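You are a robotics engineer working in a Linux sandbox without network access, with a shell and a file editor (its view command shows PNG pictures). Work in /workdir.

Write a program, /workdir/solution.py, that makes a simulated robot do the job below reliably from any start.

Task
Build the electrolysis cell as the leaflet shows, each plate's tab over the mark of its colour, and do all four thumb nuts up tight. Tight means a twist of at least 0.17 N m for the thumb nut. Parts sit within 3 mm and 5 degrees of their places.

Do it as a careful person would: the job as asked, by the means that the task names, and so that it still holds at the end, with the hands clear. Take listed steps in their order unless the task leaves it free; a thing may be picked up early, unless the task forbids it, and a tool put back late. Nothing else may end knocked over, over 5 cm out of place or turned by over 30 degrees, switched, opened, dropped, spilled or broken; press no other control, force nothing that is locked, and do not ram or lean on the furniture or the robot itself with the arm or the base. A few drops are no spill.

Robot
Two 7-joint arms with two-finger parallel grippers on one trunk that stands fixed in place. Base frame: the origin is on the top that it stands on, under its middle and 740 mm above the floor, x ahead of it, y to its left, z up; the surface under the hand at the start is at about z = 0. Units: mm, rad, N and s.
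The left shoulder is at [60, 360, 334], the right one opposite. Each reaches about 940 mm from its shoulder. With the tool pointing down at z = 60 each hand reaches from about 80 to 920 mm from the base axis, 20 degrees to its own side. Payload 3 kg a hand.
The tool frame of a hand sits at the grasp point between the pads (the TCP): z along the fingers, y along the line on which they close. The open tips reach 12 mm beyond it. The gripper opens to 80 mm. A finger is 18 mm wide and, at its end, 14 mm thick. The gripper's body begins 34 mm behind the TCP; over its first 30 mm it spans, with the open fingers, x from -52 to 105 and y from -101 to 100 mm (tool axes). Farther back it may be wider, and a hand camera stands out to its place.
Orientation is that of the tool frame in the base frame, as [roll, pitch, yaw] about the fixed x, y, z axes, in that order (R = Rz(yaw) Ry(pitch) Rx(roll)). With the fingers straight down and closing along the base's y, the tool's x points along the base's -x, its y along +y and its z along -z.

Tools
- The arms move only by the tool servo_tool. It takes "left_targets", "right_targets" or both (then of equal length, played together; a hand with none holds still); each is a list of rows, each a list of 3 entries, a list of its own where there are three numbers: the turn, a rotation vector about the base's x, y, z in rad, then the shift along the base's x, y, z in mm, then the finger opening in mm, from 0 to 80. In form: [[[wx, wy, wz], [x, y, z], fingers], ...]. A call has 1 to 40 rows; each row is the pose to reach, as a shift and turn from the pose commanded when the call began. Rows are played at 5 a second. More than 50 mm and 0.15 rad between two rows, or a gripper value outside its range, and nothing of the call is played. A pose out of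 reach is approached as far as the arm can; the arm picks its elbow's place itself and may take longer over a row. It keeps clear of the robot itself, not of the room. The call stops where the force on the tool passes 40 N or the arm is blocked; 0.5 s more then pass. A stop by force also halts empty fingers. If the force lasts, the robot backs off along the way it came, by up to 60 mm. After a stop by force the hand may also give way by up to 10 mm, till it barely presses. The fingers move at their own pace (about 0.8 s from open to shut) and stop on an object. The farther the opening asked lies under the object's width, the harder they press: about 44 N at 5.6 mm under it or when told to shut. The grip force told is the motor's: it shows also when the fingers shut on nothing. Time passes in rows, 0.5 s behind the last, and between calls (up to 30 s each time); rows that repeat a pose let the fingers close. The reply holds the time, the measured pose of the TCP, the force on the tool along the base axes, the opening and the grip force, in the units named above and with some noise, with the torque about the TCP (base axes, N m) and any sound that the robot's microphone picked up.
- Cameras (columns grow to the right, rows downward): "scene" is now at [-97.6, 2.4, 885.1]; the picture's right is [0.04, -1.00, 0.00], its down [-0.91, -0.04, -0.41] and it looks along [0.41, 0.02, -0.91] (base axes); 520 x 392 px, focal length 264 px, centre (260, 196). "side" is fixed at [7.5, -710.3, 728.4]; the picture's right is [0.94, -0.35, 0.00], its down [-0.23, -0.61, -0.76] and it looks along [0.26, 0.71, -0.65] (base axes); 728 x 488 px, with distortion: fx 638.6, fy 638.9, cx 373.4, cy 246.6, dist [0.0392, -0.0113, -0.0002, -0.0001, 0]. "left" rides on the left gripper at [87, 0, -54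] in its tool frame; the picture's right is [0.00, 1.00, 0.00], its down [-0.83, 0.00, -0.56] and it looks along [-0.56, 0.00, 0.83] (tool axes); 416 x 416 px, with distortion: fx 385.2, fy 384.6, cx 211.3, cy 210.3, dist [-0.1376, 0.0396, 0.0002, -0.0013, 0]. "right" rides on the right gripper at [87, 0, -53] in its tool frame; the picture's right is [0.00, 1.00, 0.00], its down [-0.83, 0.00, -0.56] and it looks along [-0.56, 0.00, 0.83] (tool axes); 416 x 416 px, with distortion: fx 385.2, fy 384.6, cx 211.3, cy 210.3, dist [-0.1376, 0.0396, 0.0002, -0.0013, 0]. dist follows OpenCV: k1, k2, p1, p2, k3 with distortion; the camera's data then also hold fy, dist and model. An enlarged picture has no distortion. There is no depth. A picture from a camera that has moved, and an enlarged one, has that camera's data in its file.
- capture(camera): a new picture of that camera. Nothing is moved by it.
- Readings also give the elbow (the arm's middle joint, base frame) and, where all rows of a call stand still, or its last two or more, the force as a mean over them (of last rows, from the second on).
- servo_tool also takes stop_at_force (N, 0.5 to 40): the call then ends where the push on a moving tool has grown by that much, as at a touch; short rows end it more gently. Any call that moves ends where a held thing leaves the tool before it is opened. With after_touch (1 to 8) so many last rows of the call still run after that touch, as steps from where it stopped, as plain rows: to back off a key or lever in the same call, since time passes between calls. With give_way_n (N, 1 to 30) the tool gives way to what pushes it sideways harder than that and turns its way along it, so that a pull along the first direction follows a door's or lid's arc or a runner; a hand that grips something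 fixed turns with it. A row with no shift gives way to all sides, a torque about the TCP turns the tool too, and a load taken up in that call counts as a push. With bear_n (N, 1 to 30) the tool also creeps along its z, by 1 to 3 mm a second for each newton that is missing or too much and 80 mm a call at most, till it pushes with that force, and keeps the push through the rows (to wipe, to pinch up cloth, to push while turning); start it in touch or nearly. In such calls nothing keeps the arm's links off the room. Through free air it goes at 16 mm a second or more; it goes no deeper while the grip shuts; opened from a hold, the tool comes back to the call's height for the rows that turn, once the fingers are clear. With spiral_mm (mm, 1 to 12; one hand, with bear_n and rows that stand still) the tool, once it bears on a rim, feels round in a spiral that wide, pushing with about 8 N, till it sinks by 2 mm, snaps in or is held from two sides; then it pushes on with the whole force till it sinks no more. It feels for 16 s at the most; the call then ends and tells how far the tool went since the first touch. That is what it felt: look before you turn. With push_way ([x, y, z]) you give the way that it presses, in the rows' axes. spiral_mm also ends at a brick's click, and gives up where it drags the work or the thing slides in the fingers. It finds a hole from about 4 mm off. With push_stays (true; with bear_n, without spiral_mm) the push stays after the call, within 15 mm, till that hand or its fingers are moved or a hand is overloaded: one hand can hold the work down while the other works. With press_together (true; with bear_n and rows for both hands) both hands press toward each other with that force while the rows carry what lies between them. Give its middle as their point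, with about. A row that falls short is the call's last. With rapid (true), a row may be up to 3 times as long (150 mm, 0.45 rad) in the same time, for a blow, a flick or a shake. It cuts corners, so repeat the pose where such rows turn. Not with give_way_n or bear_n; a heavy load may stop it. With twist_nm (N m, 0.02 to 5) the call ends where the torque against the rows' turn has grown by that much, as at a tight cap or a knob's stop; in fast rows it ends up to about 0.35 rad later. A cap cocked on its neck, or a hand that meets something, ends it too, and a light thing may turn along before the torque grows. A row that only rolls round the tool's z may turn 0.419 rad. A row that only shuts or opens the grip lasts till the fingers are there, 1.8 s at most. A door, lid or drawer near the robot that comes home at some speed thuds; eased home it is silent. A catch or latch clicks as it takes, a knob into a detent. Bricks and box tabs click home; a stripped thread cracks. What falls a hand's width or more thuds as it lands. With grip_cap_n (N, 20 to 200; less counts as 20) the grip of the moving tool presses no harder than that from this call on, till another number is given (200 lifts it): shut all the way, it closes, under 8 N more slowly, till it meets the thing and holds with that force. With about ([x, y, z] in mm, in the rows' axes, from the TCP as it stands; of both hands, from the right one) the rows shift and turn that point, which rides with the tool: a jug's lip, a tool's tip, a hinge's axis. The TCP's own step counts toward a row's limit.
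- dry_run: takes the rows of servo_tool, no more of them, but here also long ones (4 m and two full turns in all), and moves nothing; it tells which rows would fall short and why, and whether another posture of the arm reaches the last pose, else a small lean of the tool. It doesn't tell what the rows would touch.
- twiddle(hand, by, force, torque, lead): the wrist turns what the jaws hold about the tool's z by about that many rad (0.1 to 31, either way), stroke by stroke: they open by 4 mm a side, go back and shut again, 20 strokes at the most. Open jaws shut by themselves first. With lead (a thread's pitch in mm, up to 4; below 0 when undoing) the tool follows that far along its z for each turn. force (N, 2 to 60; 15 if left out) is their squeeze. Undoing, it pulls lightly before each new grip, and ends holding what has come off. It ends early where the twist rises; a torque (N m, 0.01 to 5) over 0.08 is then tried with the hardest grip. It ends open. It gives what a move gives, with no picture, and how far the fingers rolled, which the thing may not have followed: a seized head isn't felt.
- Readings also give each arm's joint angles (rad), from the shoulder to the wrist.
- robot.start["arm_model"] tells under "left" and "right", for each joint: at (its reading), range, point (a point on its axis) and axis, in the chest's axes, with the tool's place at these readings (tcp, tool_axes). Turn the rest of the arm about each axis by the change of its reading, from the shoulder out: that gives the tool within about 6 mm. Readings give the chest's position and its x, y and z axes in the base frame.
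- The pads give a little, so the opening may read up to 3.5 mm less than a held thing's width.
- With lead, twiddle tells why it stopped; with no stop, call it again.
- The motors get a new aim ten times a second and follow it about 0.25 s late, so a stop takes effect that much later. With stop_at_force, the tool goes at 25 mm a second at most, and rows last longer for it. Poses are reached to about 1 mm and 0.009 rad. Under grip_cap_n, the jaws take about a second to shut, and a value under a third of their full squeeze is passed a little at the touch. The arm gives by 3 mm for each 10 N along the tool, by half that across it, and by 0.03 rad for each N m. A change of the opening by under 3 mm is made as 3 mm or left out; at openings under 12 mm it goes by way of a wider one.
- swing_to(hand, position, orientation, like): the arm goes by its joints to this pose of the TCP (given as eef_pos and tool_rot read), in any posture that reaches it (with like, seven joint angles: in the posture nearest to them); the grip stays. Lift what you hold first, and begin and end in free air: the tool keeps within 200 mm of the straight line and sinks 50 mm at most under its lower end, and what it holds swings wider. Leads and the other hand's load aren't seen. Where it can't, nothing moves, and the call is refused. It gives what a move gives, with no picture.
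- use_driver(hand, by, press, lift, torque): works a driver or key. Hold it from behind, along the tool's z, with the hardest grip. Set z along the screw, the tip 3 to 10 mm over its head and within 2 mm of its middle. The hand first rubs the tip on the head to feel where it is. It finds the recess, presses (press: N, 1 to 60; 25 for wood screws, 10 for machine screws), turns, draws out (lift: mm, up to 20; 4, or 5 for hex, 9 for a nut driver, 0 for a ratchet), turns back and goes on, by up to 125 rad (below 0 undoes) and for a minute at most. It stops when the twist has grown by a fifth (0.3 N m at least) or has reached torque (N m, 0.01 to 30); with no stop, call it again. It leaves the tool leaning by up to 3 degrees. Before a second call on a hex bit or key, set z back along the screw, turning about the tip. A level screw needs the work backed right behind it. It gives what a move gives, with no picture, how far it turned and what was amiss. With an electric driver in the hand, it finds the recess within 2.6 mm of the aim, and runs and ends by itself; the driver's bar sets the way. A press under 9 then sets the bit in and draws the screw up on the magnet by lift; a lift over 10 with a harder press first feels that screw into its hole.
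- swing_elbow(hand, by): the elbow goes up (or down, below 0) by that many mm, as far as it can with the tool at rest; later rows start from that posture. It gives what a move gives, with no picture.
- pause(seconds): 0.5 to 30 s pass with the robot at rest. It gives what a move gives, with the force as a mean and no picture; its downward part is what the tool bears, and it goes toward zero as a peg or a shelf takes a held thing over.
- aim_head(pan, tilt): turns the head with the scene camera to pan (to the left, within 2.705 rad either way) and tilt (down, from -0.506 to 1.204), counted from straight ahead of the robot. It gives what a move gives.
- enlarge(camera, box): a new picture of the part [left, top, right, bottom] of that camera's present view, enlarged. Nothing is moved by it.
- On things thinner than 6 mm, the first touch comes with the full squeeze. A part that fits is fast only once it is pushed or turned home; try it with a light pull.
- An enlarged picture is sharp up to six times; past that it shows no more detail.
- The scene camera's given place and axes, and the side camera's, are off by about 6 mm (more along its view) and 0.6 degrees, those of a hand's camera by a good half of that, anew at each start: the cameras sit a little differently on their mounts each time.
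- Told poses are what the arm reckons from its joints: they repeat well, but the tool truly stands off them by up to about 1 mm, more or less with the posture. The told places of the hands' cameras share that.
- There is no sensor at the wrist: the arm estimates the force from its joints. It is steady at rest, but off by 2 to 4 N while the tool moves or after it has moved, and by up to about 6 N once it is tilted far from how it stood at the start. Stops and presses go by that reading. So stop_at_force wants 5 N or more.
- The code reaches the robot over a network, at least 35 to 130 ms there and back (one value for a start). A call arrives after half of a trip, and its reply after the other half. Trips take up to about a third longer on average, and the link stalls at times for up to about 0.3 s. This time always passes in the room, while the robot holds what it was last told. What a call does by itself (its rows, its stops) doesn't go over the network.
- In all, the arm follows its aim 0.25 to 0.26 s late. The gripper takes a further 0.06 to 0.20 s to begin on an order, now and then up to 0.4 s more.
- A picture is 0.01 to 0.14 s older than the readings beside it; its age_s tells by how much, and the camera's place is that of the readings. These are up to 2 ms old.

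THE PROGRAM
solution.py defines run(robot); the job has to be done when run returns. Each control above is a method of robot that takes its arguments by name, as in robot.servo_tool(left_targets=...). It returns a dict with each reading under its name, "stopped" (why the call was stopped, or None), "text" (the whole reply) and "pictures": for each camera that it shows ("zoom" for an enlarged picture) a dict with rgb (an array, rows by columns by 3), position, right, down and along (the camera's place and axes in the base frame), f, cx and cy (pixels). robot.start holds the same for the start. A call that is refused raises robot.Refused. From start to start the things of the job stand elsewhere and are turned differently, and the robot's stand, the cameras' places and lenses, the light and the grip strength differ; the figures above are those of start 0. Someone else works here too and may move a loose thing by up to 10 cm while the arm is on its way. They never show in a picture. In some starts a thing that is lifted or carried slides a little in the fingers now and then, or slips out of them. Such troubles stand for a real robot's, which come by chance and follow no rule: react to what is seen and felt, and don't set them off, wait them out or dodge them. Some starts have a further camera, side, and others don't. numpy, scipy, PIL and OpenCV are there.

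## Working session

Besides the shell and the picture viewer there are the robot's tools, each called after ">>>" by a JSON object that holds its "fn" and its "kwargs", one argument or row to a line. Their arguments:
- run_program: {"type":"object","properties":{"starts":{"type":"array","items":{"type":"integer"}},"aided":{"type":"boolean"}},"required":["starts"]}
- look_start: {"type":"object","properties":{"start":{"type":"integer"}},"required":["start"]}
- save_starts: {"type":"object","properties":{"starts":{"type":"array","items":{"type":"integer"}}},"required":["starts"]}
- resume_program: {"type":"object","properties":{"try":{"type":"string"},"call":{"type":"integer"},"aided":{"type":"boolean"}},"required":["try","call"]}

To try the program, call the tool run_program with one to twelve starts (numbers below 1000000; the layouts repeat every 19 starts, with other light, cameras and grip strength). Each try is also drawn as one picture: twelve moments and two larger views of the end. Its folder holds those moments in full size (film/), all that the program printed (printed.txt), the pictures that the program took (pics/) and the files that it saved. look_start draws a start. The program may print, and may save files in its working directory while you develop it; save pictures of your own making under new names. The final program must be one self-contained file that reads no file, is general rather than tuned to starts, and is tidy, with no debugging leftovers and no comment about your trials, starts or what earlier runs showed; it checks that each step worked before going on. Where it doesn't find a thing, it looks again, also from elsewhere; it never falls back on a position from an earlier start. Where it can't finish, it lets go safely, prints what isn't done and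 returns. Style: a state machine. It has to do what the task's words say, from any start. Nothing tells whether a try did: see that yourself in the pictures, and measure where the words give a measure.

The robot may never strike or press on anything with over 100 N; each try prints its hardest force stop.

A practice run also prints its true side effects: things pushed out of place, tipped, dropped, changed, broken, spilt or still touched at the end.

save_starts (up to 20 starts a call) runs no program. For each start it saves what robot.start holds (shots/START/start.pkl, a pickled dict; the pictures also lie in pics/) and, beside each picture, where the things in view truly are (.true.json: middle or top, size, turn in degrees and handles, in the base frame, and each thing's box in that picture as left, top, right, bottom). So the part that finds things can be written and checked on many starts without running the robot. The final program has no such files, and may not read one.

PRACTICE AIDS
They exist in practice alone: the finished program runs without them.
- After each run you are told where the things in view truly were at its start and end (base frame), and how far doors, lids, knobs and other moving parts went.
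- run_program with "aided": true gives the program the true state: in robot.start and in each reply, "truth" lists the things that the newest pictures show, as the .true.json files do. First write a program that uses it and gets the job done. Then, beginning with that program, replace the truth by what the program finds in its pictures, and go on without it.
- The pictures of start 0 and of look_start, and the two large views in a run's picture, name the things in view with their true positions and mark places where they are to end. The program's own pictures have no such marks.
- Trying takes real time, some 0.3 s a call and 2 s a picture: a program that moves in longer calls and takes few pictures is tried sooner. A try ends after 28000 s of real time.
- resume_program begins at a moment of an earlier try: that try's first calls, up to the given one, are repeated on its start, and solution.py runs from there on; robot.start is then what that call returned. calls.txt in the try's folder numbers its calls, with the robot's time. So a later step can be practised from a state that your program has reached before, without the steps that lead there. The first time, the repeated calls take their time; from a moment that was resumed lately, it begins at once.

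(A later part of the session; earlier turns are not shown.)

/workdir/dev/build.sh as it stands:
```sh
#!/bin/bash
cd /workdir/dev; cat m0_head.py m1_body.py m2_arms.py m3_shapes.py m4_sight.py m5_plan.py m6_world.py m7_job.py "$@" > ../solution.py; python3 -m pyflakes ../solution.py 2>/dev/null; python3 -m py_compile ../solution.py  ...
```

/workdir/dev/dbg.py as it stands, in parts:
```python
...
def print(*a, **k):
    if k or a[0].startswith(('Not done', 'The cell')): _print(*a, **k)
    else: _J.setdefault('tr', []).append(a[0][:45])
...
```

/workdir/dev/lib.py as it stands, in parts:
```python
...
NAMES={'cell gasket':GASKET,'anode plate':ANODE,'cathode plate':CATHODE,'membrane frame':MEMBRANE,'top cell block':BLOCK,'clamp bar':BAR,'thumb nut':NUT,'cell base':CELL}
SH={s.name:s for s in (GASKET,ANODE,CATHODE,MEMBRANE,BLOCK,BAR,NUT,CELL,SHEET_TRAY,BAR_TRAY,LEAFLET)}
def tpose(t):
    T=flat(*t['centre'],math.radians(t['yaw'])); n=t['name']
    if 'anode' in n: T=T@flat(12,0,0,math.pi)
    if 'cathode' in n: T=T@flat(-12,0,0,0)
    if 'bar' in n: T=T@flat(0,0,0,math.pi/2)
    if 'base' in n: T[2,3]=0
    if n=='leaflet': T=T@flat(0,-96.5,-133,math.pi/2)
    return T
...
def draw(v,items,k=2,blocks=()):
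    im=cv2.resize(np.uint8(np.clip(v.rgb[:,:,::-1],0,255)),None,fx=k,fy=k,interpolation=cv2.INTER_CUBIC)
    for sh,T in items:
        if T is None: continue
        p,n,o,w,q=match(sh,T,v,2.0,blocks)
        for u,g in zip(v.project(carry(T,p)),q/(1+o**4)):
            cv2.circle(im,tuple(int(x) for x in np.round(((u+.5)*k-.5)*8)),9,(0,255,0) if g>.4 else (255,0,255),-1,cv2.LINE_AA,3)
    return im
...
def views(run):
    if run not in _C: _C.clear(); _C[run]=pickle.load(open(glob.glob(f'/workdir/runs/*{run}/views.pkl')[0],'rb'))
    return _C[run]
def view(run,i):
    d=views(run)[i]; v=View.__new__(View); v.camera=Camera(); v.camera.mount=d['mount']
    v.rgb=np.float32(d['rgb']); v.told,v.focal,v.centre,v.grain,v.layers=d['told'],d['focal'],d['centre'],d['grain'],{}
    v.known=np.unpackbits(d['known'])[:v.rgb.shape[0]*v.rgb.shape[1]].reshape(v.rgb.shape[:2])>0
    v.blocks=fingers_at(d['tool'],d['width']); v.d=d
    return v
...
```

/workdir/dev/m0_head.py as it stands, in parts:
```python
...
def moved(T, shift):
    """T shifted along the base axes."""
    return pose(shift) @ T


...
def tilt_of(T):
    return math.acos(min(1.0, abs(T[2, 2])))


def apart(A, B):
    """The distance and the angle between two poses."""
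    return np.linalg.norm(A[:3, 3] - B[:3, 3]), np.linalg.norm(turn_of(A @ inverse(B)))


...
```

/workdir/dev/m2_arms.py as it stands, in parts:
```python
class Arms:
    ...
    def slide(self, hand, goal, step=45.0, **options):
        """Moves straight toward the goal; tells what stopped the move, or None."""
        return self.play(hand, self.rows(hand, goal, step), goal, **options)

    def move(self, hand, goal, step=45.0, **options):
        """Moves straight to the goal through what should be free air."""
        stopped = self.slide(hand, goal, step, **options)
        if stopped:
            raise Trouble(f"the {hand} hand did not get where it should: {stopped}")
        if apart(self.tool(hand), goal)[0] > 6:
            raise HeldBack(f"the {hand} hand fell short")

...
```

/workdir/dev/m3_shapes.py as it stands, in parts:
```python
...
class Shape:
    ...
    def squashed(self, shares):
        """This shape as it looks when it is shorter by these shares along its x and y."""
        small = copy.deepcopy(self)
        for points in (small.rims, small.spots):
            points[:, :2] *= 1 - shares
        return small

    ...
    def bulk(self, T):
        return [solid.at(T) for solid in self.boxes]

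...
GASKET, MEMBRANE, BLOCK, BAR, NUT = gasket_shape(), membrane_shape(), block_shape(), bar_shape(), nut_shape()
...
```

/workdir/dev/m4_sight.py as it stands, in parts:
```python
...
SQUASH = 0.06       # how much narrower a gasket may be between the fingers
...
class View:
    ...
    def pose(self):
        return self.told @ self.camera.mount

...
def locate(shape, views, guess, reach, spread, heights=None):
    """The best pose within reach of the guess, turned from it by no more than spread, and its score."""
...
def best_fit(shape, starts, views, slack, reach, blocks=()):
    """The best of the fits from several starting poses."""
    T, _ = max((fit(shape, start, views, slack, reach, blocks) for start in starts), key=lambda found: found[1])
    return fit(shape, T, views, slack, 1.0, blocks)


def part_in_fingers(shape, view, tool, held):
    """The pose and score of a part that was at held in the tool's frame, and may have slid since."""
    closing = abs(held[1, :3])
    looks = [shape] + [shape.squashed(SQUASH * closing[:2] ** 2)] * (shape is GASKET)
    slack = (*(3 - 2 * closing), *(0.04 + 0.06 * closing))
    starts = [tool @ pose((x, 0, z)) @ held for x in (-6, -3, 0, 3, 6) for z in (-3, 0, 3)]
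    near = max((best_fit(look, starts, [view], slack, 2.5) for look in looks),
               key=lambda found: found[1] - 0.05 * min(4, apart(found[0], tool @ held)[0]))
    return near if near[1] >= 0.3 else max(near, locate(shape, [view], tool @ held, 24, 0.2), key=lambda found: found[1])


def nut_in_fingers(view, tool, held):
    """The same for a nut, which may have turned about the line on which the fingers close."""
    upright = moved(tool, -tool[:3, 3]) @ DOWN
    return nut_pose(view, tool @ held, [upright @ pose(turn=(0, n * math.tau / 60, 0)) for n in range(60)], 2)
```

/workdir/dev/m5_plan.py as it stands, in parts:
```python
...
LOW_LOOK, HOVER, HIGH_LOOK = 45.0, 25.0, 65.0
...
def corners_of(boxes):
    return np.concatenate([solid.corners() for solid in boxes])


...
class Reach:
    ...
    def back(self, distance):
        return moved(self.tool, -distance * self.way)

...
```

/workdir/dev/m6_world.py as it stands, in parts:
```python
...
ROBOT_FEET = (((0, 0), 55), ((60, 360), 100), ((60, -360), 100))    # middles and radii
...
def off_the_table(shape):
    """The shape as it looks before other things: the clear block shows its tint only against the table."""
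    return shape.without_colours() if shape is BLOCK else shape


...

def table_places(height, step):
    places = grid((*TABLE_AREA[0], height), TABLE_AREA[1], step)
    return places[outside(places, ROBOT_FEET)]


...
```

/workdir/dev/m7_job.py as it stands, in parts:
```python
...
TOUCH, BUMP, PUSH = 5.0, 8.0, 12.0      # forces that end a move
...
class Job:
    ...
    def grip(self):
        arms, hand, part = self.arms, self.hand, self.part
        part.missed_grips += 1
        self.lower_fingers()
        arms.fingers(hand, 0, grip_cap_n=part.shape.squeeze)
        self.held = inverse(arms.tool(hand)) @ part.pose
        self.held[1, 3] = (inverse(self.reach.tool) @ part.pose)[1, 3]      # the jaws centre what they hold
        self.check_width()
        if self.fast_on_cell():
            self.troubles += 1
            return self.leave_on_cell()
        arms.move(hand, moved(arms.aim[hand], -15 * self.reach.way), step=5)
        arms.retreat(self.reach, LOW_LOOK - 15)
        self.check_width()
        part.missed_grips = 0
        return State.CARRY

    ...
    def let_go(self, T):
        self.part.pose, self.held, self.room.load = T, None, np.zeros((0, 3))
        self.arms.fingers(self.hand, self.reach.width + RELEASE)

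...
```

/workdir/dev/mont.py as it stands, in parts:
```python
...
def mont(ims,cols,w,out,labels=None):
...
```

```bash
cd /workdir/dev; sed -n 300,573p m7_job.py
```

```text
        seen = between_pads and score >= (0.2 if shape is NUT else 0.25)
        if seen:
            self.held = inverse(tool) @ T
        self.room.load = corners_of(shape.bulk(self.held))
        return seen

    def plan_placing(self, like=None):
        return self.planner.placing(self.step, self.hand, self.held, self.reach.width, self.world.cell_clutter(), like)

    def carry(self):
        self.sight_held(self.eyes.look(self.hand))
        placing = self.plan_placing()
        if placing is None:
            return State.SET_DOWN
        self.reach = placing
        self.arms.engage(self.hand, placing.high)
        return State.ALIGN

    def lay_down(self):
        arms, hand = self.arms, self.hand
        arms.rise(hand)
        self.reach, lying = self.planner.setting_down(self.step, hand, self.held, self.reach.width,
                                                      self.world.boxes(self.part), self.world.cell_clutter())
        arms.engage(hand, self.reach.high)
        arms.move(hand, self.reach.back(LOW_LOOK), step=25)
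        arms.move(hand, self.reach.back(12), step=10, stop_at_force=BUMP)
        arms.slide(hand, self.reach.back(-3), step=3, stop_at_force=TOUCH)
        self.let_go(lying)
        arms.retreat(self.reach, LOW_LOOK)

    def set_down(self):
        """Lays the part on a free spot, to take it anew."""
        self.troubles += 1
        self.lay_down()
        self.sight_part()
        return self.onward()

    def height_over_seat(self):
        return self.held_pose()[2, 3] - self.step.seats[0][2, 3]

    def over_guides(self, gap):
        """The tool's pose with the part that far above the tops of its pins or rods."""
        lowest = corners_of(self.part.shape.bulk(self.reach.tool @ self.held))[:, 2].min()
        return self.reach.back(self.step.guide_top + gap - lowest)

    def nearest_seat(self, T):
        return min(self.step.seats, key=lambda seat: apart(self.room.cell @ seat, T)[1])

    def over_seat(self, T, tolerance):
        return math.dist(T[:2, 3], (self.room.cell @ self.step.seats[0])[:2, 3]) < tolerance

    def align(self):
        """Sees the part and the cell in one picture, and brings the one over the other."""
        arms, hand = self.arms, self.hand
        for _ in range(6):
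            view = self.eyes.look(hand)
            seen = self.sight_held(view)
            self.world.sight_cell(view, self.part.shape.bulk(self.held_pose()))
            earlier, placing = self.reach, self.plan_placing(self.reach)
            if placing is None or not placing.alike(earlier):
                arms.retreat(earlier, 5)
                self.planner.failed.append(earlier)
                self.troubles += 1
                return self.onward()
            self.reach = placing
            hover = self.over_guides(7 if seen else 20)
            distance, angle = apart(arms.tool(hand), hover)
            if distance < 2.5 and angle < 0.03:
                return State.SET_DOWN if not seen else State.THREAD if self.part.shape is NUT else State.INSERT
            if distance > 30:
                arms.slide(hand, moved(hover, (0, 0, 25)), step=25)
            arms.move(hand, hover, step=10, stop_at_force=BUMP)
        raise Trouble(f"the {self.part.shape.name} does not line up with the cell")

    def fast_on_cell(self):
        """Whether the held part is on its pins or rods and withstands a light pull."""
        T = self.held_pose()
        if not self.over_seat(T, 8) or T[2, 3] > self.step.guide_top + self.part.shape.half[2] + 6:
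            return False
        stopped = self.arms.slide(self.hand, moved(self.arms.aim[self.hand], (0, 0, 8)), step=0.7, stop_at_force=PUSH - 1)
        return stopped is not None or self.held_pose()[2, 3] < T[2, 3] + 4

    def finish_step(self, T):
        """Counts the part as built in, at the pose T in the cell's frame."""
        self.world.loose.remove(self.part)
        self.world.built.append(Thing(self.todo.pop(0).shape, T))
        self.nuts = [thing for thing in self.world.built if thing.shape is NUT]
        self.part, self.placed, self.troubles = None, False, 0
        self.planner.failed, self.room.caution = [], 0.0

    def leave_on_cell(self, turned=0.0):
        """Lets go of the part. A nut is only left once its thread holds it; other parts are looked at next."""
        seat = self.nearest_seat(self.held_pose())
        self.placed = True
        self.let_go(self.room.cell @ seat)
        if self.part.shape is NUT:
            self.finish_step(moved(seat, (0, 0, NUT_TRAVEL - turned / math.tau)))
        self.arms.retreat(self.reach, HOVER)
        return State.CHECK if self.placed else self.onward()

    def insert(self):
        arms, hand, step = self.arms, self.hand, self.step
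        arms.settle(hand, self.over_guides(3), 0.35)
        to_the_seat = (self.reach.tool @ self.held)[2, 3] - step.seats[0][2, 3] < 1
        arms.slide(hand, self.reach.back(-1.5 if to_the_seat else 0), step=3, stop_at_force=PUSH)
        snagged = arms.tool(hand)[2, 3] > self.reach.tool[2, 3] + 3
        if snagged or self.height_over_seat() > step.highest + 1:
            arms.play(hand, arms.still(hand, 2), bear_n=PUSH, spiral_mm=4, push_way=DOWNWARD.tolist())
        if self.height_over_seat() > step.highest + 1:
            raise Trouble(f"the {step.shape.name} does not go on")
        return self.leave_on_cell()

    def stroke_length(self):
        return float(np.clip(self.room.roll_range(self.hand, self.arms.joints(self.hand))[1], 1.0, STROKE))

    def thread(self):
        """Lowers the nut on to its rod, gives it a first turn and tries whether the thread has taken it."""
        arms, hand = self.arms, self.hand
        arms.settle(hand, self.over_guides(2), 0.3)
        arms.slide(hand, self.reach.back(NUT_TRAVEL - 2), step=1.5, stop_at_force=TOUCH)
        if self.height_over_seat() > NUT_TRAVEL + 1.5:
            arms.play(hand, arms.still(hand, 2), bear_n=BUMP, spiral_mm=3, push_way=DOWNWARD.tolist())
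        angle, axis = self.stroke_length(), (self.held_pose() - arms.tool(hand))[:3, 3]
        arms.roll(hand, angle, step=0.14, bear_n=TOUCH, about=axis.tolist())
        if not self.fast_on_cell():
            raise Trouble("the thread has not taken the thumb nut")
        return self.leave_on_cell(angle)

    def revisit(self):
        if not self.look_out((self.room.cell @ self.step.seats[0])[:3, 3], 170):
            raise Trouble("no hand can look at the cell")
        return State.CHECK

    def check(self):
        """Sees whether the part lies on its seat; if it is not there or hangs higher, it is taken anew."""
        view, part = self.eyes.look(self.hand), self.part
        seat = self.nearest_seat(part.pose)
        self.world.sight_cell(view, part.shape.bulk(part.pose))
        T, self.placed = self.world.sight_on_guides(part.shape, seat, view), False
        if T is None:
            self.world.forget(part)
            raise Trouble(f"the {part.shape.name} is not on the cell")
        part.pose = T
        if part.shape is NUT or T[2, 3] > seat[2, 3] + 2.5 or tilt_of(T) > 0.085:
            raise Trouble(f"the {part.shape.name} does not lie on its seat")
        self.finish_step(seat)
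        return self.onward()

    # -- turning the nuts

    @staticmethod
    def height_of(nut):
        return nut.place[2] - NUT_SEAT

    def around(self, nut):
        """The tool's pose with the fingers around a nut that is on its rod."""
        return flat(*carry(self.room.cell, nut.place), yaw_of(self.reach.tool)) @ inverse(NUT_HELD)

    def reach_nut(self, nut):
        arms = self.arms
        self.reach = self.planner.turning(nut.place)
        if self.reach is None:
            raise Trouble("no hand can turn the thumb nut")
        arms.engage(self.hand, self.reach.high)
        if abs(arms.opening[self.hand] - NUT_OPENING) > 2:
            arms.fingers(self.hand, NUT_OPENING)
        arms.move(self.hand, self.reach.back(HOVER + 10), step=25)
        self.world.sight_cell(self.eyes.look(self.hand))
        arms.settle(self.hand, moved(self.around(nut), (0, 0, HOVER - 5)), 1.0)
        arms.move(self.hand, self.around(nut), step=5, stop_at_force=BUMP)

    def stroke(self, nut, angle, squeeze, steps=1):
        """Turns the nut on by a stroke of the wrist; tells the angle turned and whether the nut stood fast.

        A nut that stands fast levers the jaws apart with its knurls, and the stroke ends there.
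        """
        arms, hand = self.arms, self.hand
        arms.settle(hand, self.around(nut), 0.4)
        arms.fingers(hand, 0, grip_cap_n=squeeze)
        narrowest, turned, fast = arms.width(hand), 0.0, False
        if abs(narrowest - NUT_WIDTH) > 4:
            raise Trouble("the fingers do not find the thumb nut on its rod")
        for _ in range(steps):
            arms.roll(hand, angle / steps, sink=angle / steps / math.tau)
            narrowest, turned = min(narrowest, arms.width(hand)), turned + angle / steps
            fast = arms.width(hand) > narrowest + LEVERED
            if fast:
                break
        nut.pose[2, 3] = max(NUT_SEAT - 0.5, nut.pose[2, 3] - turned / math.tau)
        arms.fingers(hand, NUT_OPENING)
        arms.roll(hand, -turned)
        return turned, fast

    def run_down(self):
        """Turns the highest nut down until it is just short of its bar."""
        nut = max(self.nuts, key=self.height_of)
        self.reach_nut(nut)
        longest = self.stroke_length()
        while self.height_of(nut) > NUT_LOOSE + 0.1:
            self.stroke(nut, min(longest, math.tau * (self.height_of(nut) - NUT_LOOSE)), LIGHT_GRIP)
        self.arms.retreat(self.reach, HOVER)
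        return self.onward()

    def tighten(self):
        """Tightens the nuts crosswise and by degrees, going round until none yields to the hardest grip.

        That grip holds a twist of over 0.2 N m before it slips.
        """
        nut = self.nuts[self.tightenings % len(self.nuts)]
        self.reach_nut(nut)
        longest, turned, fast = self.stroke_length(), 0.0, False
        while turned < STROKE / 2 + 0.5 and not fast:
            angle, fast = self.stroke(nut, longest, HARD_GRIP, math.ceil(longest / FEELING_TURN))
            turned += angle
        self.tight_nuts = self.tight_nuts + 1 if fast and turned < SLIP_TURN else 0
        self.tightenings, self.troubles = self.tightenings + 1, 0
        self.arms.retreat(self.reach, HOVER)
        return self.onward()

    # -- when something goes wrong

    def recover(self):
        """Accounts for a part that has left the fingers or is fast on the cell, and lifts the hands clear."""
        arms = self.arms
        if self.reach:
            self.planner.failed.append(self.reach)
        if self.holding():
            if self.fast_on_cell():
                return self.leave_on_cell()
        elif self.held is not None:
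            self.let_go(self.held_pose())
            self.placed = self.over_seat(self.part.pose, 15)
            if not self.placed:
                self.world.forget(self.part)
        for hand in HANDS:
            if arms.squeezing(hand) and not self.holding():
                arms.fingers(hand, arms.width(hand) + RELEASE)
            arms.rise(hand)
        return self.onward()

    def put_down_here(self):
        """Lowers the held part until it touches something, and lets it go there."""
        tool = self.arms.tool(self.hand)
        self.arms.slide(self.hand, moved(tool, tool[2, 3] * DOWNWARD), step=10, stop_at_force=TOUCH)
        self.let_go(None)

    def give_up(self):
        """Puts down what is held and leaves the step undone, and with it those that build on it."""
        if self.holding():
            try:
                self.lay_down()
            except Trouble:
                self.put_down_here()
        if not self.todo or self.step.shape is not NUT:
            return State.FINISH
        self.skipped.append(self.todo.pop(0))
        self.held, self.placed, self.troubles = None, False, 0
        return State.RECOVER

    def abandon(self):
        """Ends the job where even giving up has failed."""
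        if self.holding():
            self.put_down_here()
        for hand in HANDS:
            self.arms.rise(hand)
        return State.DONE

    def finish(self):
        self.arms.park()
        return State.DONE


def run(robot):
    Job(robot).run()
```

```bash
cd /workdir; ls runs | tail -10; grep -n "top block" runs/034_start68/log.txt | head -40
```

```text
033_start67
033_start75
034_start58
034_start68
034_start70
034_start71
034_start72
034_start73
034_start74
034_start94
61:    search top block (97.4 -217.8 4.2 y82 t6) 0.68  err[ 1.4  1.2 -4.8] tt0
62:    search top block (265.0 371.3 -40.2 y-83 t19) 0.52  err[169.  590.3 -49.2] tt0
63:    search top block (364.1 369.0 4.1 y4 t11) 0.50  err[268.1 588.   -4.9] tt0
64:    search top block (358.9 -181.1 28.4 y93 t16) 0.45  err[262.9  37.9  19.4] tt0
65:    search top block (357.0 -243.0 31.7 y-89 t3) 0.41  err[261.  -24.   22.7] tt0
66:    search top block (250.2 308.5 -0.8 y-73 t26) 0.38  err[154.2 527.5  -9.8] tt0
67:    search top block (448.2 161.1 14.7 y5 t20) 0.38  err[352.2 380.1   5.7] tt0
68:    search top block (460.8 -169.1 -20.4 y-3 t6) 0.34  err[364.8  49.9 -29.4] tt0
69:    search top block (372.7 -228.5 -8.1 y92 t21) 0.32  err[276.7  -9.5 -17.1] tt0
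444:CHOOSE top block 5
446:APPROACH top block 5
449:    locate top block (95.9 -219.9 7.8 y82 t0) 0.60  err[-0.1 -0.9 -1.2] tt0
453:    locate top block (96.1 -219.3 8.7 y82 t0) 0.61  err[ 0.1 -0.3 -0.3] tt0
455:GRIP top block 5
463:CARRY top block 5
465:    best_fit top block (96.1 -223.4 125.0 y82 t0) 0.31  err[ 0.1 -6.4  9. ] tt34
467:SET_DOWN top block 5
472:RECOVER top block 5
475:CARRY top block 5
477:    best_fit top block (185.7 -209.1 133.0 y-1 t4) 0.32  err[-12.3  -1.1  14. ] tt36
479:SET_DOWN top block 5
484:RECOVER top block 5
487:CARRY top block 5
489:    best_fit top block (264.6 -243.9 130.1 y-0 t11) 0.35  err[-7.4  0.1  9.1] tt44
491:SET_DOWN top block 5
496:RECOVER top block 5
499:CARRY top block 5
501:    best_fit top block (261.0 -179.7 130.8 y-90 t7) 0.34  err[-0.   1.3 10.8] tt41
504:ALIGN top block 5
506:    best_fit top block (277.5 -21.7 156.3 y-88 t2) 0.36  err[ 1.5 -7.7 15.3] tt35
512:CARRY top block 5
514:    best_fit top block (278.4 -23.0 156.9 y-89 t2) 0.36  err[ 2.4 -9.  15.9] tt35
516:SET_DOWN top block 5
521:RECOVER top block 5
524:CARRY top block 5
526:    best_fit top block (441.4 -69.0 139.1 y179 t12) 0.30  err[ 2.4 -2.  19.1] tt49
528:SET_DOWN top block 5
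533:RECOVER top block 5
536:CARRY top block 5
538:    best_fit top block (259.2 -314.8 142.0 y-2 t11) 0.22  err[-2.8  1.2 23. ] tt48
```

```bash
cd /workdir/dev; cat lib.py; cat sm.py; cat ends.py; cat sv.py
```

```text
import sys,glob,pickle; sys.path.insert(0,'/workdir/dev')
from load import *
from mont import mont
for _f in ('m0_head','m1_body','m2_arms','m3_shapes','m4_sight','m5_plan','m6_world','m7_job'):
    exec(compile(open(f'/workdir/dev/{_f}.py').read(),_f,'exec'))
np.set_printoptions(precision=2,suppress=True,linewidth=200)
NAMES={'cell gasket':GASKET,'anode plate':ANODE,'cathode plate':CATHODE,'membrane frame':MEMBRANE,'top cell block':BLOCK,'clamp bar':BAR,'thumb nut':NUT,'cell base':CELL}
SH={s.name:s for s in (GASKET,ANODE,CATHODE,MEMBRANE,BLOCK,BAR,NUT,CELL,SHEET_TRAY,BAR_TRAY,LEAFLET)}
def tpose(t):
    T=flat(*t['centre'],math.radians(t['yaw'])); n=t['name']
    if 'anode' in n: T=T@flat(12,0,0,math.pi)
    if 'cathode' in n: T=T@flat(-12,0,0,0)
    if 'bar' in n: T=T@flat(0,0,0,math.pi/2)
    if 'base' in n: T[2,3]=0
    if n=='leaflet': T=T@flat(0,-96.5,-133,math.pi/2)
    return T
def fingers_at(tool,w): return [box((-12,12),(s*(w/2-2),s*(w/2+32)),(-34,14)).at(tool) for s in(-1,1)]
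def draw(v,items,k=2,blocks=()):
    im=cv2.resize(np.uint8(np.clip(v.rgb[:,:,::-1],0,255)),None,fx=k,fy=k,interpolation=cv2.INTER_CUBIC)
    for sh,T in items:
        if T is None: continue
        p,n,o,w,q=match(sh,T,v,2.0,blocks)
        for u,g in zip(v.project(carry(T,p)),q/(1+o**4)):
            cv2.circle(im,tuple(int(x) for x in np.round(((u+.5)*k-.5)*8)),9,(0,255,0) if g>.4 else (255,0,255),-1,cv2.LINE_AA,3)
    return im
_C={}
def views(run):
    if run not in _C: _C.clear(); _C[run]=pickle.load(open(glob.glob(f'/workdir/runs/*{run}/views.pkl')[0],'rb'))
    return _C[run]
def view(run,i):
    d=views(run)[i]; v=View.__new__(View); v.camera=Camera(); v.camera.mount=d['mount']
    v.rgb=np.float32(d['rgb']); v.told,v.focal,v.centre,v.grain,v.layers=d['told'],d['focal'],d['centre'],d['grain'],{}
    v.known=np.unpackbits(d['known'])[:v.rgb.shape[0]*v.rgb.shape[1]].reshape(v.rgb.shape[:2])>0
    v.blocks=fingers_at(d['tool'],d['width']); v.d=d
    return v
def world_at(run,i):
    d=views(run)[i]; room=Room(); room.cell=d['cell']; W=World(room)
    for t,(n,T) in zip(W.trays+[W.leaflet],d['fixtures']): t.pose=T
    room.leaflet=W.leaflet.pose
    W.loose=[Thing(SH[n],T) for n,T in d['loose']]; W.built=[Thing(SH[n],T) for n,T in d['built']]
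    part=None
    if d['part'] and d['part'][1] is not None: part=min([t for t in W.known() if t.shape.name==d['part'][0]],key=lambda t:apart(t.pose,d['part'][1])[0])
    return d,room,W,part,assembly()[min(11,len(W.built))]
import sys,glob,re
for r in sys.argv[1:]:
  for f in sorted(glob.glob(f'/workdir/runs/{r}*/log.txt')):
    out=[];step=None
    for n,l in enumerate(open(f),1):
        if l.startswith('TROUBLE'): out.append(f'\n   !{n}:'+l[8:].strip()[:90])
        elif l.startswith(('DRAG','SET_DOWN','SURVEY','SEARCH','GIVE_UP','REVISIT')): out.append(f'{l.split()[0].lower()}@{n}')
        elif l.startswith('END'): out.append('\n   '+' '.join(l.split()[:2]))
        elif 'Traceback' in l or 'NOROUTE' in l or 'REFUSED' in l or 'passed its limit' in l: out.append(f'\n   ?{n}:'+l.strip()[:150])
    print(f.split('/')[3],' '.join(out))
import sys,glob,cv2
from mont import mont
ims=[];lab=[]
for r in sys.argv[1:]:
  for d in sorted(glob.glob(f'/workdir/runs/{r}*')):
    f=sorted(glob.glob(d+'/film/*.png'))
    a,b=cv2.imread(f[1]),cv2.imread(f[-1]); h,w=a.shape[:2]; c=lambda im: im[int(h*.17):int(h*.72),int(w*.25):int(w*.75)]
    ims.append(cv2.hconcat([c(a),c(b)])); lab.append(d.split('/')[-1])
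mont(ims,3,520,'/workdir/v/a.png',lab)
# sv.py run:look[:what] ...   what: p part, c cell, f fixtures, h held, l loose
from lib import *
ims=[];lab=[]
cols=int(sys.argv[1]); W=int(sys.argv[2])
for a in sys.argv[3:]:
    r,i,*w=a.split(':'); w=''.join(w); v=view(r,int(i)); d=v.d; it=[]
    if 'p' in w and d['part']: it.append((SH[d['part'][0]],d['part'][1]))
    if 'h' in w and d['held'] is not None: it.append((SH[d['part'][0]],d['tool']@d['held']))
    if 'c' in w: it.append((CELL,d['cell']))
    if 'f' in w: it+=[(SH[n],T) for n,T in d['fixtures']]
    if 'l' in w: it+=[(SH[n],T) for n,T in d['loose']]
    ims.append(draw(v,it)); lab.append(a+' '+d['state'])
mont(ims,cols,W,'/workdir/v/a.png',lab)
```

```bash
cd /workdir; sed -n 444,535p runs/034_start68/log.txt | cut -c1-230
```

```text
CHOOSE top block 5
   plan left (95.0 -212.7 20.7 y80 t159) c3.6 w56.0 o66   part (95.5 -215.6 12.9 y82 t6) held None cpu1
APPROACH top block 5
  #267 369.6 swing l  [  90.2 -212.8  130.8] y80 t21 w 64.0 g 0.1 F [0.4, 0.3, 1.1] Mz -0.1  
  look 49 l
    locate top block (95.9 -219.9 7.8 y82 t0) 0.60  err[-0.1 -0.9 -1.2] tt0
  #270 372.0 servo l  [  90.5 -212.5  130.7] y80 t21 w 66.8 g 0.0 F [0.4, 0.2, 1.0] Mz -0.09  
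  #271 375.4 servo l {'stop_at_force': 12.0} [  96.6 -215.9   61.6] y82 t20 w 66.8 g 0.1 F [-0.5, -1.3, 0.5] Mz -0.07  
  look 50 l
    locate top block (96.1 -219.3 8.7 y82 t0) 0.61  err[ 0.1 -0.3 -0.3] tt0
   plan left (96.5 -216.1 16.5 y82 t160) c1.8 w56.0 o66   part (96.1 -218.8 9.0 y82 t0) held None cpu1
GRIP top block 5
  #274 377.7 servo l  [  96.4 -215.5   51.5] y82 t20 w 66.8 g 0.1 F [-0.3, -1.8, 0.6] Mz 0.14  
  #275 379.1 servo l {'stop_at_force': 8.0} [  96.4 -216.1   32.5] y82 t20 w 66.8 g 0.0 F [0.1, -1.4, 1.6] Mz -0.06  
  #276 380.4 servo l {'stop_at_force': 5.0} [  96.2 -215.2   16.6] y82 t20 w 66.8 g 0.1 F [0.2, -0.5, 1.1] Mz -0.09  
  #277 381.9 servo l {'grip_cap_n': 30} [  96.4 -216.3   16.8] y82 t20 w 55.6 g 31.9 F [-0.3, -0.5, -0.7] Mz -0.05  
  #278 383.1 servo l  [  96.2 -216.1   31.4] y82 t20 w 55.6 g 31.9 F [-0.3, -1.1, -2.3] Mz -0.12  
  #279 384.7 servo l  [  96.4 -215.3   59.5] y82 t19 w 55.6 g 31.1 F [0.0, 1.3, -7.5] Mz -0.05  
  #280 386.4 servo l  [  96.7 -216.1  127. ] y82 t20 w 55.6 g 31.3 F [0.0, -0.7, -2.6] Mz -0.27  
CARRY top block 5
  look 51 l
    best_fit top block (96.1 -223.4 125.0 y82 t0) 0.31  err[ 0.1 -6.4  9. ] tt34
   plan left (96.5 -216.1 16.5 y82 t160) c1.8 w56.0 o66   part (96.1 -218.8 9.0 y82 t0) held (-6.2 0.4 4.1 y0 t160) cpu0
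SET_DOWN top block 5
  #283 391.8 swing l  [ 197.1 -209.7  125.9] y0 t17 w 55.6 g 31.6 F [-0.7, 0.3, -1.8] Mz -0.17  
  #284 392.9 servo l  [ 197.  -209.5   60.4] y-0 t17 w 55.6 g 31.6 F [-0.4, -0.5, -1.2] Mz -0.16  
  #285 394.3 servo l {'stop_at_force': 8.0} [ 197.9 -209.5   48.4] y-0 t17 w 55.6 g 30.8 F [0.1, -1.1, -0.7] Mz -0.08 stopped in row 3 (left hand): the force on the tool changed by as much 
TROUBLE set_down the left hand did not get where it should: stopped in row 3 (left hand): the force on the tool changed by as much as was asked; the commanded pose now lies on the row's line, as far along as the tool got
RECOVER top block 5
  #286 395.5 servo l  [ 197.7 -209.2   83.8] y-0 t17 w 55.6 g 31.7 F [-0.9, -1.6, -3.7] Mz -0.18  
  #287 396.5 servo l  [ 197.6 -208.   129.3] y-0 t17 w 55.6 g 31.3 F [-1.0, -1.1, -2.8] Mz -0.21  
CARRY top block 5
  look 52 l
    best_fit top block (185.7 -209.1 133.0 y-1 t4) 0.32  err[-12.3  -1.1  14. ] tt36
   plan left (197.2 -209.6 15.5 y-0 t163) c0.5 w56.0 o0   part (96.1 -218.8 9.0 y82 t0) held (-12.6 0.5 0.8 y1 t159) cpu0
SET_DOWN top block 5
  #290 399.5 servo l  [ 271.8 -244.   128. ] y-0 t8 w 55.6 g 31.7 F [-2.1, 0.7, 0.4] Mz -0.03  
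  #291 400.6 servo l  [ 272.1 -245.3   62.8] y-0 t8 w 55.6 g 31.0 F [-1.2, -0.1, -0.2] Mz -0.01  
  #292 401.9 servo l {'stop_at_force': 8.0} [ 272.5 -244.9   54.4] y-0 t8 w 55.6 g 30.9 F [0.3, -0.4, -1.5] Mz 0.03 stopped in row 2 (left hand): the force on the tool changed by as much 
TROUBLE set_down the left hand did not get where it should: stopped in row 2 (left hand): the force on the tool changed by as much as was asked; the commanded pose now lies on the row's line, as far along as the tool got
RECOVER top block 5
  #293 403.1 servo l  [ 272.  -244.1   90.4] y-0 t8 w 55.6 g 31.3 F [-2.0, -1.0, -1.6] Mz -0.14  
  #294 404.2 servo l  [ 270.9 -243.8  131.1] y-0 t8 w 55.6 g 31.3 F [0.3, -1.6, -1.1] Mz -0.25  
CARRY top block 5
  look 53 l
    best_fit top block (264.6 -243.9 130.1 y-0 t11) 0.35  err[-7.4  0.1  9.1] tt44
   plan left (272.5 -244.5 17.8 y-0 t171) c0.2 w56.0 o0   part (96.1 -218.8 9.0 y82 t0) held (-6.1 0.2 1.8 y0 t161) cpu0
SET_DOWN top block 5
  #297 409.1 swing l  [ 260.2 -181.4  128.2] y-90 t9 w 55.6 g 32.4 F [-0.7, -2.1, -0.6] Mz -0.19  
  #298 410.2 servo l  [ 260.4 -181.5   63.5] y-90 t9 w 55.6 g 31.7 F [-0.8, -0.2, 0.3] Mz -0.18  
  #299 411.7 servo l {'stop_at_force': 8.0} [ 260.8 -181.3   52.6] y-90 t9 w 55.6 g 31.7 F [-1.2, -0.4, -1.1] Mz -0.18 stopped in row 3 (left hand): the force on the tool changed by as much 
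TROUBLE set_down the left hand did not get where it should: stopped in row 3 (left hand): the force on the tool changed by as much as was asked; the commanded pose now lies on the row's line, as far along as the tool got
RECOVER top block 5
  #300 412.8 servo l  [ 260.1 -180.7   88. ] y-90 t8 w 55.6 g 31.9 F [-0.9, -1.0, -1.5] Mz -0.12  
  #301 413.8 servo l  [ 261.  -180.1  130.7] y-90 t8 w 55.6 g 31.8 F [-1.1, -1.1, -3.6] Mz -0.12  
CARRY top block 5
  look 54 l
    best_fit top block (261.0 -179.7 130.8 y-90 t7) 0.34  err[-0.   1.3 10.8] tt41
  #304 416.5 servo l  [276.  -15.1 150.7] y-87 t15 w 55.6 g 32.1 F [-1.1, -1.2, -0.3] Mz -0.15  
   plan left (276.0 -14.8 61.0 y-88 t165) c0.5 w56.0 o0   part (96.1 -218.8 9.0 y82 t0) held (-0.7 -0.2 -0.2 y0 t165) cpu0
ALIGN top block 5
  look 55 l
    best_fit top block (277.5 -21.7 156.3 y-88 t2) 0.36  err[ 1.5 -7.7 15.3] tt35
    best_fit cell base (276.0 -14.1 0.0 y-88 t0) 0.60  err[ 0.  -0.1  0. ] tt0
    fit cell base (276.0 -14.1 0.0 y-88 t0) 0.60  err[ 0.  -0.1  0. ] tt0
  #307 418.8 servo l  [275.9 -14.8 156. ] y-88 t15 w 55.6 g 31.4 F [-2.0, -1.0, -1.8] Mz -0.26  
  #308 419.6 servo l  [275.9 -14.9 151.5] y-88 t15 w 55.6 g 30.8 F [-1.2, -0.9, 0.0] Mz -0.1  
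   plan left (276.0 -14.8 61.0 y-88 t165) c0.5 w56.0 o0   part (96.1 -218.8 9.0 y82 t0) held (5.3 -1.3 -6.4 y1 t167) cpu0
CARRY top block 5
  look 56 l
    best_fit top block (278.4 -23.0 156.9 y-89 t2) 0.36  err[ 2.4 -9.  15.9] tt35
   plan left (276.0 -14.8 61.0 y-88 t165) c0.5 w56.0 o0   part (96.1 -218.8 9.0 y82 t0) held (6.5 -2.1 -7.2 y2 t167) cpu0
SET_DOWN top block 5
  #311 429.1 swing l  [441.4 -68.  123.1] y180 t0 w 55.6 g 31.6 F [-1.9, -0.2, -1.0] Mz -0.22  
  #312 430.4 servo l  [441.8 -68.4  57.7] y-180 t0 w 55.6 g 32.0 F [-0.8, -1.3, 2.2] Mz 0.01  
  #313 431.4 servo l {'stop_at_force': 8.0} [442.3 -67.9  57.1] y-180 t0 w 55.6 g 31.2 F [-0.7, -1.7, -0.6] Mz -0.07 stopped in row 2 (left hand): the force on the tool changed by as much 
TROUBLE set_down the left hand did not get where it should: stopped in row 2 (left hand): the force on the tool changed by as much as was asked; the commanded pose now lies on the row's line, as far along as the tool got
RECOVER top block 5
  #314 432.6 servo l  [441.4 -67.8  92.4] y-180 t0 w 55.6 g 31.3 F [-1.2, 0.2, -1.9] Mz -0.04  
  #315 433.6 servo l  [441.2 -66.8 130.4] y-180 t0 w 55.6 g 31.8 F [0.6, -0.5, -2.5] Mz -0.06  
CARRY top block 5
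  look 57 l
    best_fit top block (441.4 -69.0 139.1 y179 t12) 0.30  err[ 2.4 -2.  19.1] tt49
   plan left (441.5 -67.9 12.7 y180 t180) c0.8 w56.0 o0   part (96.1 -218.8 9.0 y82 t0) held (-0.1 -1.9 -8.9 y2 t168) cpu0
SET_DOWN top block 5
  #318 440.7 swing l  [ 260.  -316.   122.8] y0 t0 w 55.6 g 31.7 F [0.4, 0.0, -1.6] Mz -0.01  
  #319 441.9 servo l  [ 260.  -317.6   58.3] y0 t0 w 55.6 g 31.9 F [-1.1, -0.7, 0.8] Mz -0.18  
  #320 443.0 servo l {'stop_at_force': 8.0} [ 259.7 -317.8   56.5] y-0 t0 w 55.6 g 31.6 F [-0.7, -1.3, -1.7] Mz 0.01 stopped in row 2 (left hand): the force on the tool changed by as much 
TROUBLE set_down the left hand did not get where it should: stopped in row 2 (left hand): the force on the tool changed by as much as was asked; the commanded pose now lies on the row's line, as far along as the tool got
RECOVER top block 5
  #321 444.1 servo l  [ 259.6 -317.    91.2] y-0 t0 w 55.6 g 31.8 F [-0.4, 0.5, -1.8] Mz -0.18  
  #322 445.1 servo l  [ 260.  -316.3  129.3] y-0 t1 w 55.6 g 32.1 F [-1.3, -0.5, -2.4] Mz -0.08  
```

```bash
cd /workdir/dev; cp -r /workdir/dev /workdir/dev_bak6 2>/dev/null; cat > t40.py <<'EOF'
from lib import *
import time
def pivoted(shape, view, tool, held):
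    closing = abs(held[1, :3])
    slack = (*(6 - 5 * closing), *(0.04 + 0.16 * closing))
    starts = [tool @ pose((0, 0, 4), (0, a, 0)) @ pose((x, 0, z - 4)) @ held for a in np.arange(-8, 9) * 0.15 for x in (-5,0,5) for z in (0,)]
    return best_fit(shape, starts, [view], slack, 3.5)
r='034_start68'
held0=None
ims=[];lab=[]
for i in (51,52,53,54,55,56,57):
    v=view(r,i); d=v.d
    held0=d['held'] if held0 is None else held0
    t0=time.time(); T,s=pivoted(off_the_table(BLOCK),v,d['tool'],d['held']); 
    t=[t for t in d['truth'] if t['name']=='top cell block'][0]
    print(i,round(s,2),T[:3,3]-t['centre'],round(math.degrees(tilt_of(T))),t['tilt'],round(time.time()-t0,1))
    ims.append(draw(v,[(BLOCK,T)])); lab.append(str(i))
mont(ims,4,380,'/workdir/v/a.png',lab)
EOF
python3 t40.py
```

```text
51 0.65 [ 0.63 -1.15 -0.16] 34 34 0.5
52 0.42 [-17.48  -0.85   7.45] 9 36 0.5
53 0.66 [-19.58  -0.28   9.24] 23 44 0.5
54 0.54 [-1.68 14.7   8.83] 25 41 0.5
55 0.45 [-0.74  8.3  10.24] 18 35 0.5
56 0.52 [ 0.9  -2.42 15.49] 18 35 0.5
57 0.6 [-4.35 -1.94 17.68] 34 49 0.5
```

View /workdir/v/a.png

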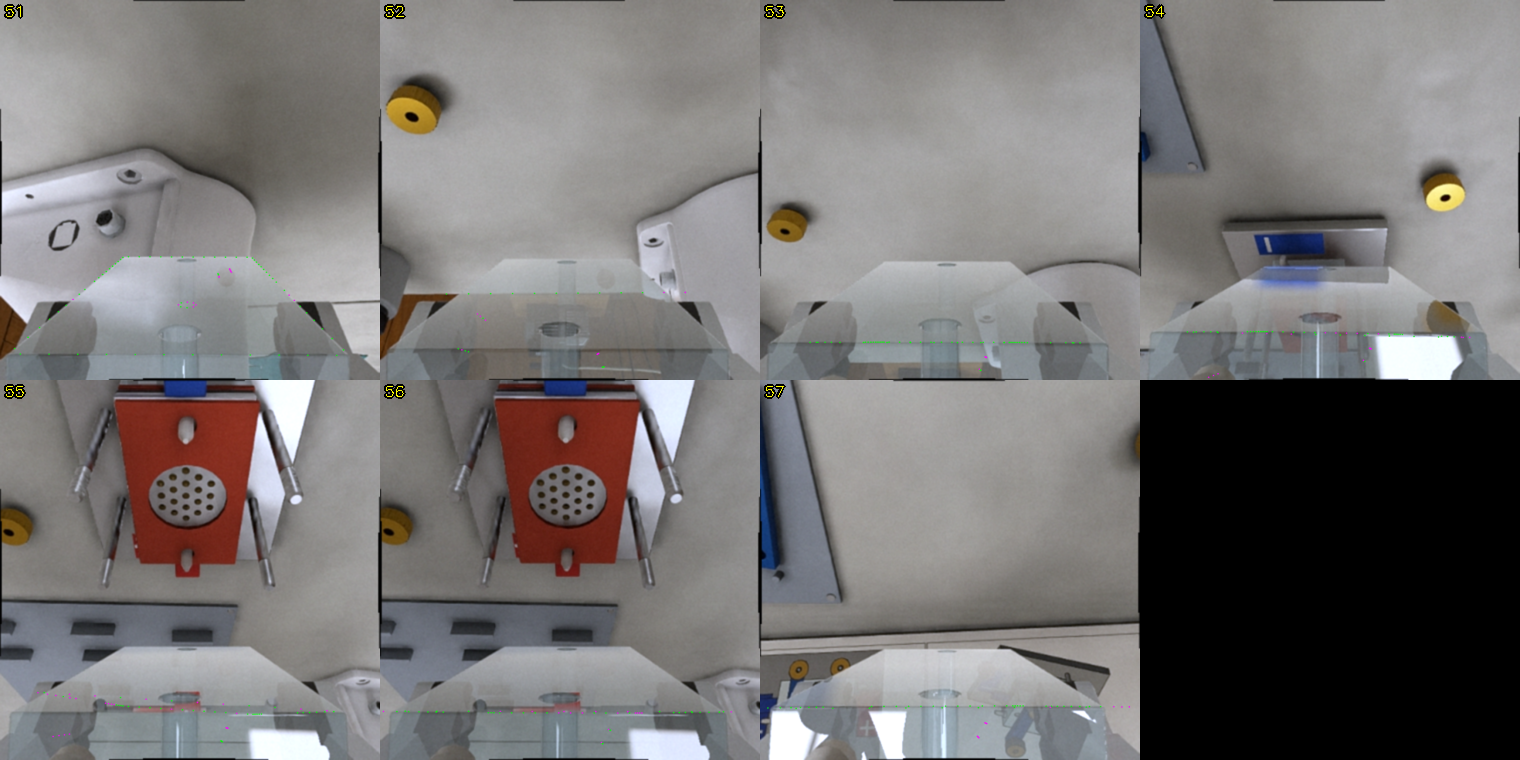

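```bash
cd /workdir/dev; cat > t41.py <<'EOF'
from lib import *
import time,os,collections
from multiprocessing import Pool
def pivoted(shape, view, tool, held):
    closing = abs(held[1, :3])
    slack = (*(3 - 2 * closing), *(0.04 + 0.06 * closing))
    starts = [tool @ pose((0, 0, 4), (0, a, 0)) @ pose((0, 0, - 4)) @ held for a in np.arange(-9, 10) * 0.1]
    return best_fit(shape, starts, [view], slack, 2.5)
INV={v.name:k for k,v in NAMES.items()}
def one(r):
    out=[]
    try: vs=views(r)
    except Exception: return out
    for i,d in enumerate(vs):
        if d['state'] not in('carry','align') or d['held'] is None or d['part'][0]=='thumb nut' or not d['truth']: continue
        v=view(r,i); sh=SH[d['part'][0]]
        T0,s0=part_in_fingers(off_the_table(sh),v,d['tool'],d['held'])
        T,s=pivoted(off_the_table(sh),v,d['tool'],d['held'])
        ts=[t for t in d['truth'] if t['name']==INV[sh.name]]
        if not ts: continue
        t=min(ts,key=lambda t:math.dist(tpose(t)[:3,3],T0[:3,3]))
        out.append((r,i,sh.name,round(s0,2),round(s,2),round(math.dist(tpose(t)[:3,3],T0[:3,3]),1),round(math.dist(tpose(t)[:3,3],T[:3,3]),1),round(math.degrees(tilt_of(T0))),round(math.degrees(tilt_of(T))),t['tilt']))
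    return out
if __name__=='__main__':
    rs=[os.path.basename(p) for k in ('030','031','032','033','034') for p in sorted(glob.glob(f'/workdir/runs/{k}*'))]
    res=sum(Pool(os.cpu_count()).map(one,rs),[])
    pickle.dump(res,open('t41.pkl','wb'))
    by=collections.defaultdict(list)
    for x in res: by[x[2]].append(x[3])
    for k,v in by.items(): print(k,len(v),np.percentile(v,[0,2,10,50]))
    for x in res:
        if x[4]>x[3]+0.06 or x[3]<0.42: print(x)
EOF
nproc; time OMP_NUM_THREADS=1 python3 t41.py
```

```text
2
gasket 112 [0.48 0.5  0.55 0.62]
anode plate 48 [0.45 0.46 0.48 0.59]
membrane frame 48 [0.29 0.41 0.52 0.59]
cathode plate 57 [0.57 0.59 0.61 0.66]
top block 58 [0.31 0.31 0.33 0.59]
clamp bar 94 [0.6  0.61 0.63 0.68]
('032_start45', 13, 'gasket', np.float64(0.62), np.float64(0.68), 0.9, 4.0, 1, 2, 1)
('032_start45', 15, 'gasket', np.float64(0.6), np.float64(0.66), 0.5, 4.3, 0, 2, 0)
('032_start45', 16, 'gasket', np.float64(0.62), np.float64(0.68), 0.7, 3.7, 0, 2, 0)
('034_start58', 39, 'gasket', np.float64(0.61), np.float64(0.67), 0.4, 3.8, 0, 2, 0)
('034_start68', 51, 'top block', np.float64(0.31), np.float64(0.64), 5.9, 1.0, 2, 34, 34)
('034_start68', 52, 'top block', np.float64(0.32), np.float64(0.41), 18.6, 8.7, 4, 27, 36)
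('034_start68', 53, 'top block', np.float64(0.31), np.float64(0.36), 11.8, 18.2, 11, 23, 44)
('034_start68', 54, 'top block', np.float64(0.33), np.float64(0.43), 7.4, 10.0, 9, 53, 41)
('034_start68', 55, 'top block', np.float64(0.34), np.float64(0.39), 7.4, 13.2, 1, 52, 35)
('034_start68', 56, 'top block', np.float64(0.32), np.float64(0.55), 23.1, 16.7, 3, 18, 35)
('034_start68', 57, 'top block', np.float64(0.32), np.float64(0.42), 18.4, 23.3, 14, 44, 49)
('034_start68', 58, 'top block', np.float64(0.33), np.float64(0.37), 31.6, 19.8, 17, 45, 48)
('034_start68', 59, 'top block', np.float64(0.34), np.float64(0.36), 34.2, 19.3, 7, 46, 47)
('034_start94', 33, 'membrane frame', np.float64(0.29), np.float64(0.29), 1.6, 1.6, 0, 0, 0)
real	1m23.501s
user	2m39.822s
sys	0m0.730s
```

```bash
cd /workdir/dev; python3 - <<'EOF'
import re
s=open('m4_sight.py').read()
old=s[s.index('def part_in_fingers'):s.index('def nut_in_fingers')]
new='''def part_in_fingers(shape, view, tool, held):
    """The pose and score of a part that was at held in the tool's frame, and may have slid or swung since."""
    closing = abs(held[1, :3])
    looks = [shape] + [shape.squashed(SQUASH * closing[:2] ** 2)] * (shape is GASKET)
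    slack = (*(3 - 2 * closing), *(0.04 + 0.06 * closing))
    starts = [tool @ pose((x, 0, z)) @ held for x in (-6, -3, 0, 3, 6) for z in (-3, 0, 3)]
    found = max((best_fit(look, starts, [view], slack, 2.5) for look in looks),
                key=lambda entry: entry[1] - 0.05 * min(4, apart(entry[0], tool @ held)[0]))
    if found[1] < 0.42:
        starts = [tool @ pose((0, 0, 4), (0, n / 10, 0)) @ pose((0, 0, -4)) @ held for n in range(-9, 10)]
        swung = best_fit(shape, starts, [view], slack, 2.5)
        found = swung if swung[1] > found[1] + 0.12 else found
    if found[1] < 0.3:
        found = max(found, locate(shape, [view], tool @ held, 24, 0.2), key=lambda entry: entry[1])
    return found


'''
s=s.replace(old,new); open('m4_sight.py','w').write(s)

s=open('m6_world.py').read()
s=s.replace('''def table_places(height, step):''','''def off_the_feet(points):
    """The level shift that takes the points out from under the robot's feet, which overhang."""
    shift = np.zeros(3)
    for middle, radius in ROBOT_FEET:
        nearest = min(points[:, :2] - middle, key=np.linalg.norm)
        shift[:2] += nearest * max(0, (radius + 8) / np.linalg.norm(nearest) - 1)
    return shift


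def table_places(height, step):''')
open('m6_world.py','w').write(s)

s=open('m7_job.py').read()
s=s.replace('''        arms.move(hand, moved(arms.aim[hand], -15 * self.reach.way), step=5)
''','''        aside = off_the_feet(corners_of(part.shape.bulk(part.pose)))
        arms.move(hand, moved(arms.aim[hand], aside - 15 * self.reach.way), step=5)
''')
s=s.replace('''        arms.move(hand, self.reach.back(LOW_LOOK), step=25)
        arms.move(hand, self.reach.back(12), step=10, stop_at_force=BUMP)
        arms.slide(hand, self.reach.back(-3), step=3, stop_at_force=TOUCH)
        self.let_go(lying)
''','''        arms.move(hand, self.reach.back(LOW_LOOK), step=25, stop_at_force=PUSH)
        arms.slide(hand, self.reach.back(12), step=10, stop_at_force=BUMP)
        arms.slide(hand, self.reach.back(-3), step=3, stop_at_force=TOUCH)
        self.let_go(lying)
''')
open('m7_job.py','w').write(s)
EOF
python3 sm.py 034; grep -n "REFUSED" /workdir/runs/034_start94/log.txt | head; 
```

```text
034_start58 
   !310:grip the part slipped out of the fingers search@317 
   !824:grip the part slipped out of the fingers search@829 set_down@871 
   END 1399.8
034_start68 
   !104:carry the part slipped out of the fingers search@109 
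   !180:choose there is no way to take the anode plate as it seems to lie search@183 set_down@375 set_down@467 
   !471:set_down the left hand did not get where it should: stopped in row 3 (left hand): the forc set_down@479 
   !483:set_down the left hand did not get where it should: stopped in row 2 (left hand): the forc set_down@491 
   !495:set_down the left hand did not get where it should: stopped in row 3 (left hand): the forc set_down@516 
   !520:set_down the left hand did not get where it should: stopped in row 2 (left hand): the forc set_down@528 
   !532:set_down the left hand did not get where it should: stopped in row 2 (left hand): the forc set_down@541 
   !545:set_down the left hand did not get where it should: stopped in row 2 (left hand): the forc set_down@554 
   !559:set_down the left hand did not get where it should: stopped in row 2 (left hand): the forc give_up@563 
   END 479.6
034_start70 drag@200 set_down@843 
   END 1433.1
034_start71 
   ?217:#130 181.8 servo l {'stop_at_force': 5.0} [428.8 344.2  16.6] y98 t0 w 65.9 g 0.1 F [3.2, 1.0, -0.8] Mz 0.01 stopped in row 10 (left hand): the force  
   END 1324.2
034_start72 set_down@812 
   END 1296.3
034_start73 
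   !270:grip the part slipped out of the fingers search@277 
   !303:grip the part slipped out of the fingers search@310 drag@329 
   END 1462.2
034_start74 
   END 1369.0
034_start94 
   !106:grip the part slipped out of the fingers search@113 
   ?157:#94 swing_to REFUSED swing_to was refused: it found no way there; nothing moved 
   ?158:#95 swing_to REFUSED swing_to was refused: it found no way there; nothing moved 
   ?159:#96 swing_to REFUSED swing_to was refused: it found no way there; nothing moved 
   ?160:#97 swing_to REFUSED swing_to was refused: it found no way there; nothing moved 
   ?161:#98 swing_to REFUSED swing_to was refused: it found no way there; nothing moved 
   !162:carry the left arm finds no way 
   ?169:#102 swing_to REFUSED swing_to was refused: it found no way there; nothing moved 
   ?170:#103 swing_to REFUSED swing_to was refused: it found no way there; nothing moved 
   ?171:#104 swing_to REFUSED swing_to was refused: it found no way there; nothing moved 
   ?173:#106 swing_to REFUSED swing_to was refused: it found no way there; nothing moved 
   ?174:#107 swing_to REFUSED swing_to was refused: it found no way there; nothing moved 
   !175:carry the left arm finds no way 
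   !328:choose there is no way to take the cathode plate as it seems to lie search@331 
   !338:choose there is no way to take the cathode plate as it seems to lie search@341 drag@364 set_down@404 set_down@499 
   END 1676.0
157:  #94 swing_to REFUSED swing_to was refused: it found no way there; nothing moved
158:  #95 swing_to REFUSED swing_to was refused: it found no way there; nothing moved
159:  #96 swing_to REFUSED swing_to was refused: it found no way there; nothing moved
160:  #97 swing_to REFUSED swing_to was refused: it found no way there; nothing moved
161:  #98 swing_to REFUSED swing_to was refused: it found no way there; nothing moved
169:  #102 swing_to REFUSED swing_to was refused: it found no way there; nothing moved
170:  #103 swing_to REFUSED swing_to was refused: it found no way there; nothing moved
171:  #104 swing_to REFUSED swing_to was refused: it found no way there; nothing moved
173:  #106 swing_to REFUSED swing_to was refused: it found no way there; nothing moved
174:  #107 swing_to REFUSED swing_to was refused: it found no way there; nothing moved
```

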